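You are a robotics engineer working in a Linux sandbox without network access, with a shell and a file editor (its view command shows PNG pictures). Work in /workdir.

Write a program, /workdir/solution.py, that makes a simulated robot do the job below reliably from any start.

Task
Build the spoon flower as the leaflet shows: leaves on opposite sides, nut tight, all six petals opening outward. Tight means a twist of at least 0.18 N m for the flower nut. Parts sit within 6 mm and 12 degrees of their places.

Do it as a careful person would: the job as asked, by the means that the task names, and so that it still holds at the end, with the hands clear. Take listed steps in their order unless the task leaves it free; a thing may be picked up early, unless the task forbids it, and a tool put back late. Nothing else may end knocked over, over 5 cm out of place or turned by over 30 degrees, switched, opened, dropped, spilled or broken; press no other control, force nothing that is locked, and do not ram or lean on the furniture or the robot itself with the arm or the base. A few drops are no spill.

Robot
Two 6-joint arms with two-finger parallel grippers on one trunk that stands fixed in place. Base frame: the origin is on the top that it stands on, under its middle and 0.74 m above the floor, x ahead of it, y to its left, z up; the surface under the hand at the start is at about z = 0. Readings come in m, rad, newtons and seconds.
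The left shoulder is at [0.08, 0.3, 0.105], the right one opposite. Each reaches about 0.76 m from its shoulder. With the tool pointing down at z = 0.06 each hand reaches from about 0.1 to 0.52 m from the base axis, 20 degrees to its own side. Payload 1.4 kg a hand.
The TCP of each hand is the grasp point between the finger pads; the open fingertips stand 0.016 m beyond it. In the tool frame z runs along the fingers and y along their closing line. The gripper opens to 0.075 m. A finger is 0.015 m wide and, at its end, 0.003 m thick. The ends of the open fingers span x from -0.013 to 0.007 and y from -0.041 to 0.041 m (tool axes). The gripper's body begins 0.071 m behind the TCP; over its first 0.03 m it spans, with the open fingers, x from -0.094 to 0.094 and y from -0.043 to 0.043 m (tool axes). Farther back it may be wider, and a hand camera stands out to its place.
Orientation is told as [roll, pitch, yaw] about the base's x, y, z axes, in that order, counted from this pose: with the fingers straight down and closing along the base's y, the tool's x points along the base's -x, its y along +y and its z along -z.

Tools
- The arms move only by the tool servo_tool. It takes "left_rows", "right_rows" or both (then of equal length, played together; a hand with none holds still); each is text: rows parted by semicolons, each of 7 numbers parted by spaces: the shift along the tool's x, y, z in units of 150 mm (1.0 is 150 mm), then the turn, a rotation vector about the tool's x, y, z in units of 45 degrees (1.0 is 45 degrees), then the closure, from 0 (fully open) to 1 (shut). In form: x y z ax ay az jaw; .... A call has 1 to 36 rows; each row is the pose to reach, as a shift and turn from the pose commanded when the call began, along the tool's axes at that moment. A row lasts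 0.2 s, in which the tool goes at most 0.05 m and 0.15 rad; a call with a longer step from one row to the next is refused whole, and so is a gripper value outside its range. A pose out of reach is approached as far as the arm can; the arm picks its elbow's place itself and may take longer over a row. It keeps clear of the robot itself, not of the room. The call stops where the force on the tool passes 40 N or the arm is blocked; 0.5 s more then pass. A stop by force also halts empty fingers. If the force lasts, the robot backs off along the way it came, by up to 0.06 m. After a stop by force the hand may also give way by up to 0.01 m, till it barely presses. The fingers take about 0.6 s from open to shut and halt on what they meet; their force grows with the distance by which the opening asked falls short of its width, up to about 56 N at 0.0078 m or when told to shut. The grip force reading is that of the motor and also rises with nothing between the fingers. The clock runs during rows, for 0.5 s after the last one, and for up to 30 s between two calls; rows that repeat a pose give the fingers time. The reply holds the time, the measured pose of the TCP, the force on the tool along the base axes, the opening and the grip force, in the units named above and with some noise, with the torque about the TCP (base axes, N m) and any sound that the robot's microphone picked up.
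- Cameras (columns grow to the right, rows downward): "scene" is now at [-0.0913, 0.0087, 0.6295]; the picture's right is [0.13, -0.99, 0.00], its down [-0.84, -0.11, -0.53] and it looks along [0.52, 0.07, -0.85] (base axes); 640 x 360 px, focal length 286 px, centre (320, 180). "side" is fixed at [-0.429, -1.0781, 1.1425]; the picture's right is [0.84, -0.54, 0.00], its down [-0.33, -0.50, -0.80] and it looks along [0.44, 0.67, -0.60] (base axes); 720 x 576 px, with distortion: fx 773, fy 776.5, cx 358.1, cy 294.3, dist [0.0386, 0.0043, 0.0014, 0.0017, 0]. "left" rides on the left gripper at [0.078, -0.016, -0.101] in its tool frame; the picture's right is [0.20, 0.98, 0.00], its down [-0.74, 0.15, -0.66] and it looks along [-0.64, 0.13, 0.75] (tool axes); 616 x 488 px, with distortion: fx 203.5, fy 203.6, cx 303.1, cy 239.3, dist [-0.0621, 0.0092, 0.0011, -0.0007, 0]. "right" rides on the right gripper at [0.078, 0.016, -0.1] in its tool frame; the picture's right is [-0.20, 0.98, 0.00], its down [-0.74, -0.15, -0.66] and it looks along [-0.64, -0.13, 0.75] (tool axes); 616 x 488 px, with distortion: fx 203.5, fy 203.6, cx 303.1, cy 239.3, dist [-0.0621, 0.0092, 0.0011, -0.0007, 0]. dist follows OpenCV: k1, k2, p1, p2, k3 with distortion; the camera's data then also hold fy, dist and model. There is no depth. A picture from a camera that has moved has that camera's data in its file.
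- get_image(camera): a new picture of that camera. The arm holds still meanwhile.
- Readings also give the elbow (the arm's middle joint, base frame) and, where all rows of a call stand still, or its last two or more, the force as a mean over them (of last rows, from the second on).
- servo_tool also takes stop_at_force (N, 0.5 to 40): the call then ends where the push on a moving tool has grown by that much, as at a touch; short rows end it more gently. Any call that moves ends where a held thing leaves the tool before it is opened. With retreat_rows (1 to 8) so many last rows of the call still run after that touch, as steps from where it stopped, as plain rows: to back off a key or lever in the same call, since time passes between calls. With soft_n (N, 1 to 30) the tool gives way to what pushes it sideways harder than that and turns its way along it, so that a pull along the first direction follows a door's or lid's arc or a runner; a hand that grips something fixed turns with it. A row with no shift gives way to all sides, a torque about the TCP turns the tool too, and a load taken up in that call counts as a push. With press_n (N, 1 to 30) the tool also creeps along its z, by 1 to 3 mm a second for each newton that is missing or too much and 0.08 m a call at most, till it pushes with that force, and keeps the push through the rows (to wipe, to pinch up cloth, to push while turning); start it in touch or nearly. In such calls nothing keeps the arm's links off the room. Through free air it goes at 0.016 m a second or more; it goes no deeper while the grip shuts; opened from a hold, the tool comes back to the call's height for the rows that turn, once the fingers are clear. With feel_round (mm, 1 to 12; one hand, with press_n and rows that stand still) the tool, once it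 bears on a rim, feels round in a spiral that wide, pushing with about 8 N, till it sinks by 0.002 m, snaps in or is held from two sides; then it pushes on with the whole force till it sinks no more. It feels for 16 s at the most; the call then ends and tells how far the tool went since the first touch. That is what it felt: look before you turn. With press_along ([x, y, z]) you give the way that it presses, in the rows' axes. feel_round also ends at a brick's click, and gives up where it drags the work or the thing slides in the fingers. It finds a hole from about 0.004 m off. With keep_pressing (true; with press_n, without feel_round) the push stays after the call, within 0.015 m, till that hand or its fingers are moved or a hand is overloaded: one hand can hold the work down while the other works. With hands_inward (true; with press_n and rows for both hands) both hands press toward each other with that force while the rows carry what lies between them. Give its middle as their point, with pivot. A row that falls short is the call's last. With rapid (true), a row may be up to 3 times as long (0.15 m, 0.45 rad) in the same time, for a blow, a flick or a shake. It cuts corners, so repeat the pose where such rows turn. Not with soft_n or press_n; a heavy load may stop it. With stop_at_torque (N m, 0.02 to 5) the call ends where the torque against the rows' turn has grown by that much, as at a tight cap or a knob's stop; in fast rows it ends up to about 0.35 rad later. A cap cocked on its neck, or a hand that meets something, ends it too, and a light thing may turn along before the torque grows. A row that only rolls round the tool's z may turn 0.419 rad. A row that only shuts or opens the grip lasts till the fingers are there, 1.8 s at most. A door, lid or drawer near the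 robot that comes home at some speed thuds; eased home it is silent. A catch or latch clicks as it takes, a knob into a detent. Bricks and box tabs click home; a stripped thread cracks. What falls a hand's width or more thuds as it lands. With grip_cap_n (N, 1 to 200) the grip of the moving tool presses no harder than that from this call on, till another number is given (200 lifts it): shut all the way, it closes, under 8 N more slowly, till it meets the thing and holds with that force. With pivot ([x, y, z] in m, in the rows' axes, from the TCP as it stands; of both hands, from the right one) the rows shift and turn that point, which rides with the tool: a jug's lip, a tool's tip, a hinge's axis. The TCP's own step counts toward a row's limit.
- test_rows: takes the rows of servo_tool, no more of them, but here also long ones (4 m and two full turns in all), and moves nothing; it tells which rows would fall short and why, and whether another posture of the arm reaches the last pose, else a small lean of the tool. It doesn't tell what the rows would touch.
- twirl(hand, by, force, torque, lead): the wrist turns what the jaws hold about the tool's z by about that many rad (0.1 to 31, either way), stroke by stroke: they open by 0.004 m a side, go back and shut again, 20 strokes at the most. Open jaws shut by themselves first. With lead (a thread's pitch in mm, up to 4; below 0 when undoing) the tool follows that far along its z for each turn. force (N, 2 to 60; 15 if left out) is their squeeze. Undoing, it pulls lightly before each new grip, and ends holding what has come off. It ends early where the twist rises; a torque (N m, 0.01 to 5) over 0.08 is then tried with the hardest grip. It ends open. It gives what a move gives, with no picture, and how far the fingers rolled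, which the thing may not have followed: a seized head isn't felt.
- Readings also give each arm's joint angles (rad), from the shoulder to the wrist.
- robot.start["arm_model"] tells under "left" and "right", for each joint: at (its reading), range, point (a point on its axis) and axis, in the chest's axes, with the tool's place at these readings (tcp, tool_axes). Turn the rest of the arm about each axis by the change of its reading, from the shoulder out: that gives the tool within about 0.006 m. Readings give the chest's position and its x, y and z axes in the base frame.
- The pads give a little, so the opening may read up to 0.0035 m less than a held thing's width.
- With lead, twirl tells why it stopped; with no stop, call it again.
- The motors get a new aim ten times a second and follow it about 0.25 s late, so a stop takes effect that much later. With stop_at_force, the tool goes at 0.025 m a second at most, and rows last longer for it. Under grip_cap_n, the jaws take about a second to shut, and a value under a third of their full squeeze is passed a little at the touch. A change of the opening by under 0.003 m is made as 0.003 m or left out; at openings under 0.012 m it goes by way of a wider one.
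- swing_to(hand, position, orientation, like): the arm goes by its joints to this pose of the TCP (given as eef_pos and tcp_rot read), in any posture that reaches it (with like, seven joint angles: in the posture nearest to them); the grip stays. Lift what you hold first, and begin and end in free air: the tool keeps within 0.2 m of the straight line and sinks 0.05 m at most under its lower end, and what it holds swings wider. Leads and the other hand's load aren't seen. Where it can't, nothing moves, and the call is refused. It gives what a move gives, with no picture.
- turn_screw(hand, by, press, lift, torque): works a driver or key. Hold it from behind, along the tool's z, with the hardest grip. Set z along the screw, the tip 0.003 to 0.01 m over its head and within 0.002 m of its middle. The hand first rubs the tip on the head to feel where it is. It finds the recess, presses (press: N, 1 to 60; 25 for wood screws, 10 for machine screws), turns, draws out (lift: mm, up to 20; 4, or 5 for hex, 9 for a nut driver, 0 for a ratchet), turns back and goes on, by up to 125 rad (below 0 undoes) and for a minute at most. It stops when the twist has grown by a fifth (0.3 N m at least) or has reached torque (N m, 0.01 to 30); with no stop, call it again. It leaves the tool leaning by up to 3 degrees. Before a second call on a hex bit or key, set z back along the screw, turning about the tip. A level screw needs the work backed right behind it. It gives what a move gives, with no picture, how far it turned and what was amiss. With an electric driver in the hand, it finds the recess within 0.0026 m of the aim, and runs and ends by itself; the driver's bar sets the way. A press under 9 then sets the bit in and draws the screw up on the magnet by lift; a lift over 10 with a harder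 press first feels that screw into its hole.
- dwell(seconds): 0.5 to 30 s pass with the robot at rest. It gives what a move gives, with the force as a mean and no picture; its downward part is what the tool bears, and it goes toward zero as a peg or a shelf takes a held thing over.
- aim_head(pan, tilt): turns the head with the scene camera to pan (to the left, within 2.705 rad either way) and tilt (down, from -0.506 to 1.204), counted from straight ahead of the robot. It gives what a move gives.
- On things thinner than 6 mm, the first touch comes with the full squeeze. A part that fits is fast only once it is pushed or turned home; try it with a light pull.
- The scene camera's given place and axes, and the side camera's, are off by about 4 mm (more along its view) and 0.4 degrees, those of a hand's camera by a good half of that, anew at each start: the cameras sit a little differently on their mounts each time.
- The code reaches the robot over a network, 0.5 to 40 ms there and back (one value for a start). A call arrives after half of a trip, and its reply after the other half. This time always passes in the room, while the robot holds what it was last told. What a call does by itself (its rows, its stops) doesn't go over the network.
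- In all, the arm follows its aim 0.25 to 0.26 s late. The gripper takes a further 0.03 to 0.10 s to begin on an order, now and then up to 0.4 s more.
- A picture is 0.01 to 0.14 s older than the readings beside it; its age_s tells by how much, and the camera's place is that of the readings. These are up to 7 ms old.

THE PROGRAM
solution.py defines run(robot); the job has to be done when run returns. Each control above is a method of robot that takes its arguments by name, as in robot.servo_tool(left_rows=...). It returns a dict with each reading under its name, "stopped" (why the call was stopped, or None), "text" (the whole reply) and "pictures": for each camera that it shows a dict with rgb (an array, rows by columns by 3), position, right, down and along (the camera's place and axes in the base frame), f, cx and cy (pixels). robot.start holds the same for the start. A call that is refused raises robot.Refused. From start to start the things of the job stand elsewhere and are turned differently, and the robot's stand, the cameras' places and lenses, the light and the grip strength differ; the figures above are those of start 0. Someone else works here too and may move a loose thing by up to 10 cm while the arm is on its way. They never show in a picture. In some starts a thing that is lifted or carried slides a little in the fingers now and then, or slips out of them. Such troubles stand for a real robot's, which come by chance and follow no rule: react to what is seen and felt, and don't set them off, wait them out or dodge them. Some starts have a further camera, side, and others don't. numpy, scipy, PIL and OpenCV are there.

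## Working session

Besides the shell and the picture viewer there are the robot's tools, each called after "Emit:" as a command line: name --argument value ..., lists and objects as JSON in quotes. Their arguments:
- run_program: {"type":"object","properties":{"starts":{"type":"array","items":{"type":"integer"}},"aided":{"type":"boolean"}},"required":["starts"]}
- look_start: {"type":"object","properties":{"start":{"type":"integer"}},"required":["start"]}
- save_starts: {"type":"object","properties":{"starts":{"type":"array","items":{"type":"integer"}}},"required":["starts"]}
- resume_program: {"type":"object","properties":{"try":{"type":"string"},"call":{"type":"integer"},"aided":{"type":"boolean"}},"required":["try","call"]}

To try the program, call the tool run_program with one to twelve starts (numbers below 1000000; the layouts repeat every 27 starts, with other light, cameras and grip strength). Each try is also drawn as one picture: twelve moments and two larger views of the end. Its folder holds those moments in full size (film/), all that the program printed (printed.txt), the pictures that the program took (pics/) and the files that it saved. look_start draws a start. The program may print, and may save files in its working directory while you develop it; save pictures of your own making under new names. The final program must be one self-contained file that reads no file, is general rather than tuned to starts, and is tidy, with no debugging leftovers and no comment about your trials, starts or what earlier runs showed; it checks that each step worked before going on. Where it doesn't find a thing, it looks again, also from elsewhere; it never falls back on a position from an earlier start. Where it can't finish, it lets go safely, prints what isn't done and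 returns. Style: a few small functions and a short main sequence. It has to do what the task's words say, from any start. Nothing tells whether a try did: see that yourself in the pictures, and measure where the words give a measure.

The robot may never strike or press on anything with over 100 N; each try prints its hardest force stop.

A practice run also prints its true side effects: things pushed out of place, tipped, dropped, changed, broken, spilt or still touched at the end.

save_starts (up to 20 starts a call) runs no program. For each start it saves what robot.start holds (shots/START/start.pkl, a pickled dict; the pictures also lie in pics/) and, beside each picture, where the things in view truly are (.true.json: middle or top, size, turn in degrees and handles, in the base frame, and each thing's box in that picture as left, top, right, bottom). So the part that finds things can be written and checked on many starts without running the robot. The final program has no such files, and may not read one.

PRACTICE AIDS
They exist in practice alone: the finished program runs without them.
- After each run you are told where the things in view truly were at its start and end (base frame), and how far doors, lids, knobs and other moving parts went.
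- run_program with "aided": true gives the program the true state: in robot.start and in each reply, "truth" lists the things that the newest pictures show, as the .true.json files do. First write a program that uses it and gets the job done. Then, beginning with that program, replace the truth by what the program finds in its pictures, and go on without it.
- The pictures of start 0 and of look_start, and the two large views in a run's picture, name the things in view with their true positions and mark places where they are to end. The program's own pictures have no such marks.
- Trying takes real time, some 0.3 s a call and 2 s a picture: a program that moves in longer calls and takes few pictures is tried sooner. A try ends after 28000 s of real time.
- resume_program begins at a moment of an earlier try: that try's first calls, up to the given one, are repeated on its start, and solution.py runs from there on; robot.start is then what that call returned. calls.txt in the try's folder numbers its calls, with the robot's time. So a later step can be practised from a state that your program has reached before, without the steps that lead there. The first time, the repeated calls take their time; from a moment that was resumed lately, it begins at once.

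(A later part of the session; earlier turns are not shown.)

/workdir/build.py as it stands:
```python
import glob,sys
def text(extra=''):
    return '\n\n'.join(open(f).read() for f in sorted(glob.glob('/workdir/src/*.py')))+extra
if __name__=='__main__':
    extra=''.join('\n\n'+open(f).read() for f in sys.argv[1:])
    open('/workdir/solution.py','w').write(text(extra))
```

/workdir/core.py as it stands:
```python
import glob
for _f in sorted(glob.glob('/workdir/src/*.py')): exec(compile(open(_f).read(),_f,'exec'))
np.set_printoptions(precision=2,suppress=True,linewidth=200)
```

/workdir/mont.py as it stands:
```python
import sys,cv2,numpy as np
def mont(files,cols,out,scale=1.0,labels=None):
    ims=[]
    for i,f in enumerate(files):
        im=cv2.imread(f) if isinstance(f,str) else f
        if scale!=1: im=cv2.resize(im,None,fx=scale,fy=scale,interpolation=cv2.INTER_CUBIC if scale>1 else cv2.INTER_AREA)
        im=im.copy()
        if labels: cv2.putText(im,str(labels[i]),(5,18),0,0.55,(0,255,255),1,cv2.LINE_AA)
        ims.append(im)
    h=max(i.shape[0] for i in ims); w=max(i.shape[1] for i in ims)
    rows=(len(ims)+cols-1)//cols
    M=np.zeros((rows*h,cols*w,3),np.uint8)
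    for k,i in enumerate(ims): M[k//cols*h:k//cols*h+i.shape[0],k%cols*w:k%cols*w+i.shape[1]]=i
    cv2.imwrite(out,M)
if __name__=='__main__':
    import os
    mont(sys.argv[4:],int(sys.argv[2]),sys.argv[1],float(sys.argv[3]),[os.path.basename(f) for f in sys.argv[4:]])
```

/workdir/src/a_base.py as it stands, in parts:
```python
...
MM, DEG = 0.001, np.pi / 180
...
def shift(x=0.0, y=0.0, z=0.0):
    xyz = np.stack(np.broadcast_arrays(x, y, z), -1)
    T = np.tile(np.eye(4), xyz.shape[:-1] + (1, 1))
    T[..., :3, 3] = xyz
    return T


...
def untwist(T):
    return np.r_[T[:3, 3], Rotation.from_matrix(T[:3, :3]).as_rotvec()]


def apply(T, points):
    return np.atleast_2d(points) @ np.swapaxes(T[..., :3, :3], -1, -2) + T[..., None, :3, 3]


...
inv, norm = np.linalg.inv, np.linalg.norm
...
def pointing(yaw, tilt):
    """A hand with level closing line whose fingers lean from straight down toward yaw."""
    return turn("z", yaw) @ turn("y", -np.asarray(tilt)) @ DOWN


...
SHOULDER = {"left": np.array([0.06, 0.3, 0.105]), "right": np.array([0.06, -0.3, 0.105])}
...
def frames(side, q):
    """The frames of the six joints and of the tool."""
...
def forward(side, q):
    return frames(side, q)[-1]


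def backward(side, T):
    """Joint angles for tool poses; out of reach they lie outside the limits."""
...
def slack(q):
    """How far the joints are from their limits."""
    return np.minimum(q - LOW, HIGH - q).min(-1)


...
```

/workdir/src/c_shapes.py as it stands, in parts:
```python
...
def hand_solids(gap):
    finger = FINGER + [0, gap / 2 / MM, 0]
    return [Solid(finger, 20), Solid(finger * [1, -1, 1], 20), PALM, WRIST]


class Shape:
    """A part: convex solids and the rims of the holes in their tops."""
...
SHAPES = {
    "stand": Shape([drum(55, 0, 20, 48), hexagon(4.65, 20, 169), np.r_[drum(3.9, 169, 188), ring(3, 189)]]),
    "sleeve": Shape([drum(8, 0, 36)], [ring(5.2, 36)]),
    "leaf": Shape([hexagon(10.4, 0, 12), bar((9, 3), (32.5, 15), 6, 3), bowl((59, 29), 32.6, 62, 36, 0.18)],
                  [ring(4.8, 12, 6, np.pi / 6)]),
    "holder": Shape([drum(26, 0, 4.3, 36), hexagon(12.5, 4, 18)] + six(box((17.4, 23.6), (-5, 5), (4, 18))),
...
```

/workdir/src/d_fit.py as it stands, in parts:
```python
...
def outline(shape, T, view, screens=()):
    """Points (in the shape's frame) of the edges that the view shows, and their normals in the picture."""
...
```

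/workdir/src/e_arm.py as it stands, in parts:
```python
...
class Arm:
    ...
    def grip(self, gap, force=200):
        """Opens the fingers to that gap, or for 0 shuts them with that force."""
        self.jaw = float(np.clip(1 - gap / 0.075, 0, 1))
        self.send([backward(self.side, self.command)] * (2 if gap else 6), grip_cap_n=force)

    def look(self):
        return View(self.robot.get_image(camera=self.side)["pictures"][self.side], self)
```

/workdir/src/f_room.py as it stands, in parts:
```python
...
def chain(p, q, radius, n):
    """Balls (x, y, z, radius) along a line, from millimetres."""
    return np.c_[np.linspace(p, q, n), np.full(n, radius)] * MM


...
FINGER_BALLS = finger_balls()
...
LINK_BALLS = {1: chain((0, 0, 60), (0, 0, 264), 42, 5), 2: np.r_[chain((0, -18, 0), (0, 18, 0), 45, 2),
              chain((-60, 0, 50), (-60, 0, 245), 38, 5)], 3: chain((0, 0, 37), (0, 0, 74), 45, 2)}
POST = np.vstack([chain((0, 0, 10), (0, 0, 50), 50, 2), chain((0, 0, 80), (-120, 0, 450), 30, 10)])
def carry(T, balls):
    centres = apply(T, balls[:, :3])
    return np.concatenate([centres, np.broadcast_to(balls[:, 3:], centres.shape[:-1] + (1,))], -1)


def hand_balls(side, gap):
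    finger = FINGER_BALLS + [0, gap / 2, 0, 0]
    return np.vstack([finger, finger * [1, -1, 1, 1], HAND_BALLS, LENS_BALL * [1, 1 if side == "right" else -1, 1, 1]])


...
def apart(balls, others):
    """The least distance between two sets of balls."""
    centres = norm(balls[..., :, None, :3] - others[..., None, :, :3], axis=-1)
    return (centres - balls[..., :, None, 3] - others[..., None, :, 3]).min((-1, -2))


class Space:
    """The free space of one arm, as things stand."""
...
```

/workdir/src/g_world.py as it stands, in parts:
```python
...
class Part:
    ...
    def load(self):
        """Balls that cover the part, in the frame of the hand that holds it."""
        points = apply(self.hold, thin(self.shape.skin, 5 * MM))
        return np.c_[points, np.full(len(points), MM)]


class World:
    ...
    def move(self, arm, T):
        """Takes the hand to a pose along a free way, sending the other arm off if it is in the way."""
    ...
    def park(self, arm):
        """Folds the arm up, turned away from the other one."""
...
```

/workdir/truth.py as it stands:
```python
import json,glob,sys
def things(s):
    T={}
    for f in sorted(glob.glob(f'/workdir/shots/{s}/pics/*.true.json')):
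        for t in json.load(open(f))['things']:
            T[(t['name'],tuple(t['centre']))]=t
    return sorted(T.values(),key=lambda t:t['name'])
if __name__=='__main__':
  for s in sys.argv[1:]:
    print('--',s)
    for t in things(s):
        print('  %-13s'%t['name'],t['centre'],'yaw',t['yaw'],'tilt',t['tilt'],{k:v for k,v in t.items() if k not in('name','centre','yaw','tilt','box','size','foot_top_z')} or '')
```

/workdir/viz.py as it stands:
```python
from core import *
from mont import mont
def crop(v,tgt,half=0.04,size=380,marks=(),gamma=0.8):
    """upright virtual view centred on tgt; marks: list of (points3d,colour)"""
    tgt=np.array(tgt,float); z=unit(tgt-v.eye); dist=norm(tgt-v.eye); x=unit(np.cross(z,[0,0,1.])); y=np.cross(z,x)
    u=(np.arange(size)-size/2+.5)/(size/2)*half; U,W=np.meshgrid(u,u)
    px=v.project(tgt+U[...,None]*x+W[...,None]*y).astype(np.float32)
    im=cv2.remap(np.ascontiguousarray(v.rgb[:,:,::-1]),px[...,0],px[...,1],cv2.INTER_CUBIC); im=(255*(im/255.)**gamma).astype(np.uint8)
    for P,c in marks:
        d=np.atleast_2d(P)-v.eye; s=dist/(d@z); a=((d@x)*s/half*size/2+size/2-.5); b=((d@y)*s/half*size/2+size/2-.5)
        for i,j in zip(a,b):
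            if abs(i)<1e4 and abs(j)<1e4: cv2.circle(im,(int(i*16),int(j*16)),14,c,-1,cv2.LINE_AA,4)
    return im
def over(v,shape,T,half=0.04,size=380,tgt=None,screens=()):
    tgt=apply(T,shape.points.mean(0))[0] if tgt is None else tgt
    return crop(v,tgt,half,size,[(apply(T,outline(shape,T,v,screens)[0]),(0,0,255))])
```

```bash
cd /workdir && cat > t7.py <<'E'
from core import *
import pickle,re
o=pickle.load(open('selfcol.pkl','rb'))
rows=[]
for q,c,t in o:
    F=frames('left',q); H=carry(F[-1],hand_balls('left',0.04)); n=2*len(FINGER_BALLS)
    parts={'fin':H[:n],'palm':H[n:n+12],'wrist':H[n+12:n+14],'stick':H[n+14:n+18],'cam':H[-1:],'l3':carry(F[3],LINK_BALLS[3])}
    s=SHOULDER['left']/MM; oth={'base':chain(s-[0,0,85],s,52,3),'upper':carry(F[1],LINK_BALLS[1]),'post':POST}
    d={a+'-'+b:apart(x,y)/MM for a,x in parts.items() for b,y in oth.items()}
    bad='body' in t; sh=re.search(r'short by ([\d.]+)',t)
    k=sorted(d,key=d.get)[:3]; rows.append((bad,d[k[0]],[(a,round(d[a])) for a in k],sh and sh.group(1),(q/DEG).round()))
print('BAD with most room'); [print(*r[2:]) for r in sorted([r for r in rows if r[0]],key=lambda r:-r[1])[:16]]
print('OK with least room'); [print(*r[2:]) for r in sorted([r for r in rows if not r[0]],key=lambda r:r[1])[:14]]
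q=np.array([-42.87,-34.54,154.86,18.17,17.95,5.19])*DEG; F=frames('left',q); H=carry(F[-1],hand_balls('left',0.04)); print(apart(H[-1:],chain(s-[0,0,85],s,52,3)),apart(H[-1:],carry(F[1],LINK_BALLS[1])))
E
python3 t7.py
```

```text
BAD with most room
[('palm-base', 66), ('fin-base', 75), ('palm-upper', 82)] 0.104 [108. -20. 142.  56.  -8. -73.]
[('palm-base', 61), ('fin-base', 73), ('l3-upper', 77)] 0.01 [116. -20. 146.  55.  37.  92.]
[('palm-base', 57), ('fin-base', 64), ('cam-base', 72)] 0.104 [-130.  -19.  143.   56.   -2.   62.]
[('palm-base', 52), ('fin-base', 55), ('palm-upper', 66)] 0.103 [119. -26. 142.  61.  -7. -61.]
[('palm-base', 51), ('fin-base', 62), ('palm-upper', 71)] 0.017 [ 95. -22. 146.  57.   6. -79.]
[('palm-base', 47), ('fin-base', 56), ('cam-base', 67)] 0.029 [114. -28. 145.  58.  19.  74.]
[('palm-base', 43), ('fin-base', 51), ('palm-upper', 61)] 0.067 [-87. -22. 146.  60.   8. -67.]
[('palm-base', 41), ('fin-base', 49), ('palm-upper', 58)] 0.099 [-84. -27. 145.  65.  21.  99.]
[('palm-base', 37), ('fin-base', 50), ('cam-base', 53)] 0.017 [124. -33. 149.  58.  35.  80.]
[('palm-base', 35), ('fin-base', 35), ('palm-upper', 45)] 0.019 [  46.  -29.  141.   77.  -34. -105.]
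[('fin-post', 33), ('stick-post', 34), ('palm-post', 35)] 0.095 [-120.  -14.  127.   68.    2.  110.]
[('fin-base', 33), ('palm-base', 35), ('palm-upper', 45)] 0.047 [134. -32. 141.  70.   1.  68.]
[('palm-base', 32), ('fin-base', 44), ('stick-base', 48)] 0.021 [ 59. -35. 150.  54. -18. -57.]
[('palm-base', 30), ('fin-base', 30), ('palm-upper', 45)] 0.019 [ 37. -33. 143.  68.   5.  72.]
[('fin-base', 30), ('fin-upper', 44), ('palm-upper', 48)] 0.004 [-84. -38. 130.  82. -10. -63.]
[('palm-base', 28), ('fin-base', 37), ('palm-upper', 52)] 0.008 [ 29. -31. 148.  64.  11.  94.]
OK with least room
[('cam-upper', -18), ('stick-upper', 24), ('cam-base', 37)] None [-120.  -40.  132.   78.    3.   17.]
[('cam-post', -11), ('stick-post', 27), ('fin-post', 30)] None [-85.  30.  79.  72.   1. -28.]
[('cam-upper', -11), ('stick-upper', 24), ('cam-base', 53)] None [-136.  -19.  128.   78.   -0.    4.]
[('stick-post', -9), ('cam-post', 7), ('fin-post', 25)] None [-87.  15. 109.  59. -23. -96.]
[('cam-upper', -5), ('cam-base', 19), ('stick-upper', 34)] None [117. -34. 135.  68.   5.  26.]
[('stick-post', -4), ('cam-post', 3), ('l3-post', 37)] None [-90.  15. 100.  66. -39. -92.]
[('cam-post', -3), ('fin-post', 26), ('stick-post', 37)] None [-76.   0. 112.  68.   2. -67.]
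[('cam-post', -3), ('stick-post', 23), ('fin-post', 47)] None [-75.  21. 102.  58.   3. -64.]
[('cam-post', -1), ('stick-post', 3), ('fin-post', 4)] None [-81.   5. 107.  67.   2. -97.]
[('cam-upper', 0), ('cam-base', 15), ('stick-upper', 39)] None [-77. -11. 136.  57.  -1.  20.]
[('cam-post', 0), ('stick-post', 21), ('palm-post', 38)] None [-87.   5. 111.  44. -16. -38.]
[('cam-base', 0), ('stick-base', 30), ('cam-upper', 39)] None [-25. -28. 148.  31.   7.  12.]
[('cam-base', 2), ('stick-base', 7), ('stick-upper', 44)] None [  7. -35. 153.  33.  -7. -13.]
[('cam-upper', 3), ('cam-base', 38), ('stick-upper', 42)] None [-22. -30. 128.  70.   3.  15.]
0.01320252035073953 0.06467058361019506
```

```bash
cd /workdir && cat > x1.py <<'E'
def main(w,L,R):
    w.move(L,shift(0.33,0.3,0.12)@pointing(0,10*DEG)); w.park(R)
    rng=np.random.default_rng(0); sp=Space(L,R,np.array([[0,0,-1.]]),np.array([[-2,-2,-1],[2,2,2]])); out=[]; q0=backward('left',L.command)
    while len(out)<300:
        T=shift(rng.uniform(-0.02,0.3),rng.uniform(0.1,0.5),rng.uniform(0.02,0.2))@pointing(rng.uniform(-np.pi,np.pi),rng.uniform(-0.2,1.3)); q=backward('left',T)
        if slack(q)<2*DEG or q[2]<135*DEG or abs(q[0])>100*DEG: continue
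        m=q0.copy(); m[[0,5]]=q[[0,5]]; Q=np.r_[np.linspace(q0,m,5)[1:],m+(q-m)*np.linspace(0,1,33)[1:,None]**0.7]
        rows=';'.join(' '.join('%.6f'%x for x in np.r_[untwist(inv(L.command)@forward('left',k))/np.repeat([.15,np.pi/4],3),0.47]) for k in Q)
        try: r=w.robot.test_rows(left_rows=rows); out.append((Q,r['text']))
        except Exception as e: pass
    pickle.dump(out,open('/workdir/selfcol.pkl','wb'))
E
python3 build.py xlib.py x1.py
cat > t7.py <<'E'
from core import *
import pickle,re
o=pickle.load(open('selfcol.pkl','rb'))
rows=[]
def feat(q):
    F=frames('left',q); H=carry(F[-1],hand_balls('left',0.04)); n=2*len(FINGER_BALLS)
    parts={'fin':H[:n],'palm':H[n:n+12],'wrist':H[n+12:n+14],'stick':H[n+14:n+18],'cam':H[-1:],'l3':carry(F[3],LINK_BALLS[3])}
    s=SHOULDER['left']/MM; oth={'base':chain(s-[0,0,85],s,52,3),'upper':carry(F[1],LINK_BALLS[1]),'post':POST}
    d={a+'-'+b:apart(x,y)/MM for a,x in parts.items() for b,y in oth.items()}
    k=sorted(d,key=d.get)[:3]; return d[k[0]],[(a,round(d[a])) for a in k],(q/DEG).round(),(F[-1][:3,3]/MM).round()
for Q,t in o:
    m=re.search(r'\(row (\d+): the arm would meet',t)
    if m: rows.append((True,*feat(Q[int(m.group(1))-1])))
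    elif 'every' in t: rows.append((False,*feat(Q[-1])))
B=sorted([r for r in rows if r[0]],key=lambda r:-r[1]); print(len(B),len(rows)); [print(*r[2:]) for r in B[:10]+B[10::12]]
print('OK with least room'); [print(*r[2:]) for r in sorted([r for r in rows if not r[0]],key=lambda r:r[1])[:8]]
E
```

```text
(no output)
```

Emit:
resume_program --try "017_start25" --call 106 --aided true

```text
start 25: the program ran to its end; ended at 232 s after 305 calls; force stops 0; side effects: none; picture: runs/019_start25/film.png
truly, at the start (base frame, m): stem sleeve middle [0.086, 0.112, 0.018], turned 22.0 degrees; stem sleeve middle [0.141, 0.072, 0.018], turned -142.0 degrees; stem sleeve middle [0.304, -0.023, 0.028], turned 31.0 degrees; spoon leaf middle [0.197, 0.145, 0.012], turned 96.0 degrees; spoon leaf middle [0.434, -0.151, 0.022], turned 9.0 degrees; petal holder middle [0.315, -0.252, 0.009], turned -32.0 degrees; centre disc middle [0.519, -0.215, 0.004], turned -156.0 degrees; spoon petal middle [0.496, 0.159, 0.003], turned -26.0 degrees; spoon petal middle [0.246, 0.361, 0.007], turned 100.0 degrees; spoon petal middle [0.519, 0.287, 0.004], turned 118.0 degrees; spoon petal middle [0.389, 0.23, 0.011], turned 91.0 degrees; spoon petal middle [0.431, 0.383, 0.003], turned 166.0 degrees; spoon petal middle [0.452, 0.284, 0.013], turned -15.0 degrees; flower nut middle [0.462, 0.095, 0.013], turned -166.0 degrees; spool nut middle [0.38, -0.4, 0.098], turned -90.0 degrees; petal board middle [0.37, 0.28, 0.012], turned -90.0 degrees
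truly, at the end (base frame, m): stem sleeve middle [0.086, 0.112, 0.018], turned 22.0 degrees; stem sleeve middle [0.36, 0.095, 0.087], turned -80.0 degrees; stem sleeve middle [0.359, 0.095, 0.038], turned 59.0 degrees; spoon leaf middle [0.197, 0.145, 0.012], turned 96.0 degrees; spoon leaf middle [0.394, 0.075, 0.077], turned -30.0 degrees; petal holder middle [0.315, -0.252, 0.009], turned -32.0 degrees; centre disc middle [0.519, -0.215, 0.004], turned -156.0 degrees; spoon petal middle [0.496, 0.159, 0.003], turned -26.0 degrees; spoon petal middle [0.246, 0.361, 0.007], turned 100.0 degrees; spoon petal middle [0.519, 0.287, 0.004], turned 118.0 degrees; spoon petal middle [0.389, 0.23, 0.011], turned 91.0 degrees; spoon petal middle [0.431, 0.383, 0.003], turned 166.0 degrees; spoon petal middle [0.452, 0.284, 0.013], turned -15.0 degrees; flower nut middle [0.462, 0.095, 0.013], turned -166.0 degrees; petal board middle [0.37, 0.28, 0.012], turned -90.0 degrees; flower stand middle [0.36, 0.095, 0.095], turned -90.0 degrees
14 parts
```

```bash
cd /workdir && python3 t7.py
```

```text
129 298
[('palm-base', 57), ('fin-base', 58), ('palm-upper', 64)] [ 81. -27. 138.  67.   3.  75.] [ 49. 449.  65.]
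[('palm-base', 54), ('fin-base', 58), ('palm-upper', 64)] [ 73. -27. 141.  66.  -0.  80.] [ 61. 451.  56.]
[('palm-base', 52), ('fin-base', 56), ('palm-upper', 64)] [ 81. -28. 141.  67.  -9. -95.] [ 99. 447.  53.]
[('palm-base', 51), ('fin-base', 59), ('cam-post', 63)] [-72. -26. 143.  61.  -0. -80.] [ 66. 147.  43.]
[('palm-base', 47), ('fin-base', 52), ('palm-upper', 61)] [-64. -30. 142.  64.  -6. -77.] [ 99. 159.  54.]
[('cam-post', 45), ('palm-base', 48), ('fin-base', 52)] [-67. -28. 142.  66. -13. -96.] [112. 163.  47.]
[('cam-base', 44), ('palm-base', 53), ('l3-upper', 66)] [ 95. -31. 149.  55.  59.  83.] [167. 456.  73.]
[('palm-base', 41), ('fin-base', 41), ('palm-upper', 52)] [ 81. -33. 141.  70.  -0.  95.] [ 37. 443.  67.]
[('palm-base', 38), ('fin-base', 40), ('palm-upper', 48)] [ 89. -29. 142.  69.   8. -67.] [125. 415.  65.]
[('palm-base', 38), ('fin-base', 38), ('palm-upper', 50)] [ 25. -34. 141.  71.  25.  86.] [191. 326.  68.]
[('cam-base', 34), ('cam-upper', 35), ('palm-base', 40)] [ 58. -26. 144.  61.   0.  48.] [ 99. 422.  38.]
[('fin-base', 30), ('palm-base', 35), ('palm-upper', 41)] [ 53. -37. 139.  77. -11. -87.] [138. 386.  79.]
[('fin-base', 25), ('cam-upper', 27), ('palm-base', 36)] [-53. -35. 139.  73.   2.  44.] [143. 231.  80.]
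[('cam-base', 15), ('stick-base', 22), ('l3-base', 31)] [-63. -67. 165.  15.  -7.  -2.] [181. 103.  99.]
[('cam-base', -2), ('stick-base', 0), ('stick-upper', 30)] [ -6. -63. 148.  49. -33. -28.] [224. 355. 121.]
[('cam-base', -5), ('cam-upper', 20), ('stick-base', 35)] [-16. -51. 139.  59.  47.  45.] [173. 162. 148.]
[('cam-upper', -7), ('cam-base', 3), ('stick-upper', 33)] [ 44. -38. 137.  62.   9.  26.] [173. 399.  93.]
[('fin-post', -11), ('palm-post', -10), ('wrist-post', 21)] [-95.  -0. 105.  65.   2.  13.] [ 40.  28. 121.]
[('cam-upper', -14), ('cam-base', 10), ('stick-upper', 27)] [ 39. -42. 134.  67.   8.  21.] [171. 380. 111.]
[('cam-upper', -18), ('stick-upper', 23), ('cam-base', 34)] [ 17. -23. 134.  75.  -2.  17.] [150. 348.  81.]
OK with least room
[('stick-base', -11), ('cam-base', -4), ('l3-base', 4)] [ 28. -69. 169.  33. -30. -24.] [175. 436.  34.]
[('cam-upper', -10), ('fin-base', 26), ('stick-upper', 29)] [ 18. -35. 136.  76.   2.  25.] [147. 343.  92.]
[('cam-upper', -5), ('stick-upper', -2), ('fin-base', 6)] [-53. -62. 143.  75.  -9. -19.] [115. 244.  90.]
[('cam-base', -4), ('stick-base', 31), ('cam-upper', 32)] [-20. -28. 147.  35.   8.  16.] [252. 220.  37.]
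[('cam-base', -2), ('cam-upper', 2), ('stick-upper', 28)] [-55. -45. 138.  51.   0.   1.] [165. 146. 121.]
[('cam-upper', -2), ('cam-base', 11), ('stick-upper', 14)] [-71. -12. 139.  59.   1.  -9.] [ 93. 174.  28.]
[('cam-base', 0), ('cam-upper', 32), ('stick-base', 38)] [ 31. -53. 143.  44.  39.  31.] [262. 320. 147.]
[('cam-base', 0), ('cam-upper', 14), ('stick-base', 39)] [ 96. -25. 143.  51.   6.  31.] [ 39. 460.  35.]
```

```bash
cd /workdir && cat > x1.py <<'E'
def main(w,L,R):
    w.move(L,shift(0.33,0.3,0.12)@pointing(0,10*DEG))
    w.move(R,shift(0.22,-0.12,0.3)@pointing(75*DEG,60*DEG)); R.grip(0.075)
    SHAPES['hand']=Shape([s.points/MM for s in hand_solids(0.04)])
    for k,(yaw,gap) in enumerate(((-100,0.04),(-100,0.075),(-100,0.002),(-10,0.04),(-55,0.04),(80,0.04))):
        w.move(L,shift(0.24,0.2,0.12)@pointing(yaw*DEG,0)); L.grip(gap); v=R.look()
        P=apply(L.pose,np.vstack([np.c_[np.zeros(21),np.arange(-100,101,10),np.full(21,-90)],np.c_[np.arange(-100,101,10),np.zeros(21),np.full(21,-90)]])*MM); H=carry(L.pose,hand_balls('left',gap))
        im=crop(v,apply(L.pose,[-0.02,0,-0.08])[0],0.15,600,[(P,(0,255,0)),(apply(L.pose,outline(Shape([s.points/MM for s in hand_solids(gap)]),L.pose,v)[0]),(0,0,255)),(H[-5:,:3],(255,255,0))],0.6)
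        IMS.append(im); LAB.append(str((yaw,gap)))
    mont(IMS,3,'/workdir/v/a.png',1,LAB); IMS.clear()
E
python3 build.py xlib.py x1.py
```

```text
(no output)
```

Emit:
resume_program --try "017_start25" --call 106 --aided true

```text
start 25: the program ran to its end; ended at 250 s after 24 calls; force stops 0; side effects: none; picture: runs/020_start25/film.png
truly, at the start (base frame, m): stem sleeve middle [0.086, 0.112, 0.018], turned 22.0 degrees; stem sleeve middle [0.141, 0.072, 0.018], turned -142.0 degrees; stem sleeve middle [0.304, -0.023, 0.028], turned 31.0 degrees; spoon leaf middle [0.197, 0.145, 0.012], turned 96.0 degrees; spoon leaf middle [0.434, -0.151, 0.022], turned 9.0 degrees; petal holder middle [0.315, -0.252, 0.009], turned -32.0 degrees; centre disc middle [0.519, -0.215, 0.004], turned -156.0 degrees; spoon petal middle [0.496, 0.159, 0.003], turned -26.0 degrees; spoon petal middle [0.246, 0.361, 0.007], turned 100.0 degrees; spoon petal middle [0.519, 0.287, 0.004], turned 118.0 degrees; spoon petal middle [0.389, 0.23, 0.011], turned 91.0 degrees; spoon petal middle [0.431, 0.383, 0.003], turned 166.0 degrees; spoon petal middle [0.452, 0.284, 0.013], turned -15.0 degrees; flower nut middle [0.462, 0.095, 0.013], turned -166.0 degrees; spool nut middle [0.38, -0.4, 0.098], turned -90.0 degrees; petal board middle [0.37, 0.28, 0.012], turned -90.0 degrees
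truly, at the end (base frame, m): stem sleeve middle [0.086, 0.112, 0.018], turned 22.0 degrees; stem sleeve middle [0.36, 0.095, 0.087], turned -80.0 degrees; stem sleeve middle [0.359, 0.095, 0.038], turned 59.0 degrees; spoon leaf middle [0.197, 0.145, 0.012], turned 96.0 degrees; spoon leaf middle [0.394, 0.075, 0.077], turned -30.0 degrees; petal holder middle [0.315, -0.252, 0.009], turned -32.0 degrees; centre disc middle [0.519, -0.215, 0.004], turned -156.0 degrees; spoon petal middle [0.496, 0.159, 0.003], turned -26.0 degrees; spoon petal middle [0.246, 0.361, 0.007], turned 100.0 degrees; spoon petal middle [0.519, 0.287, 0.004], turned 118.0 degrees; spoon petal middle [0.389, 0.23, 0.011], turned 91.0 degrees; spoon petal middle [0.431, 0.383, 0.003], turned 166.0 degrees; spoon petal middle [0.452, 0.284, 0.013], turned -15.0 degrees; flower nut middle [0.462, 0.095, 0.013], turned -166.0 degrees; flower stand middle [0.36, 0.095, 0.095], turned -90.0 degrees; petal board middle [0.37, 0.28, 0.012], turned -90.0 degrees
14 parts
```

View /workdir/v/a.png

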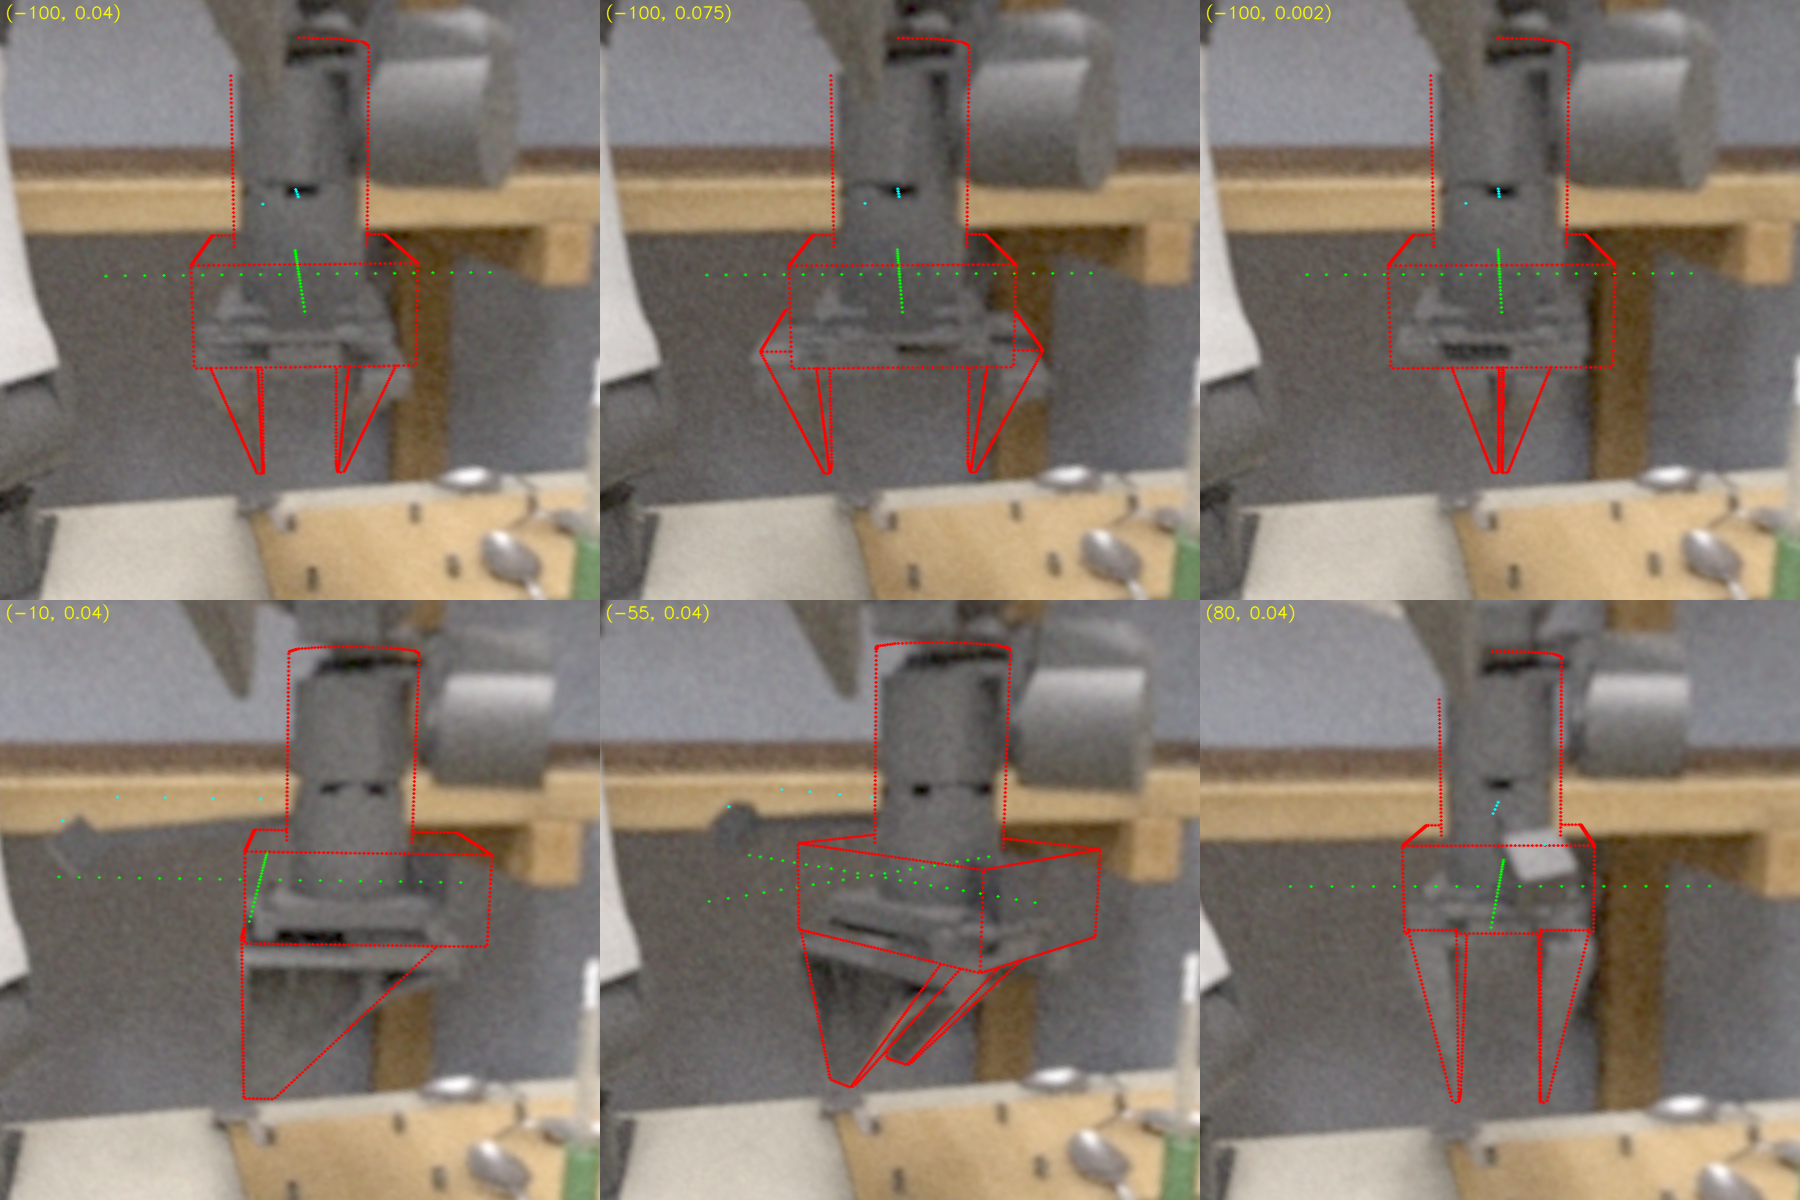

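```bash
cd /workdir; ls; wc -l src/*.py xlib.py mock.py
```

```text
__pycache__
ba.py
build.py
cal0.pkl
cal25.pkl
core.py
crops.py
dev.py
err25.pkl
fiterr.py
free0.pkl
free25.pkl
grip_view.py
kin.py
lib0.py
mock.py
mont.py
old_views.py
pics
plot.py
runs
selfcol.pkl
shapefit.py
shots
solution.py
src
start0
t1.py
t2.py
t3.py
t4.py
t5.py
t6.py
t7.py
truth.py
v
viz.py
x1.py
xlib.py
  129 src/a_base.py
  157 src/b_camera.py
  110 src/c_shapes.py
   67 src/d_fit.py
  102 src/e_arm.py
  104 src/f_room.py
   63 src/g_world.py
   78 src/h_grasp.py
   55 xlib.py
   34 mock.py
  899 total
```

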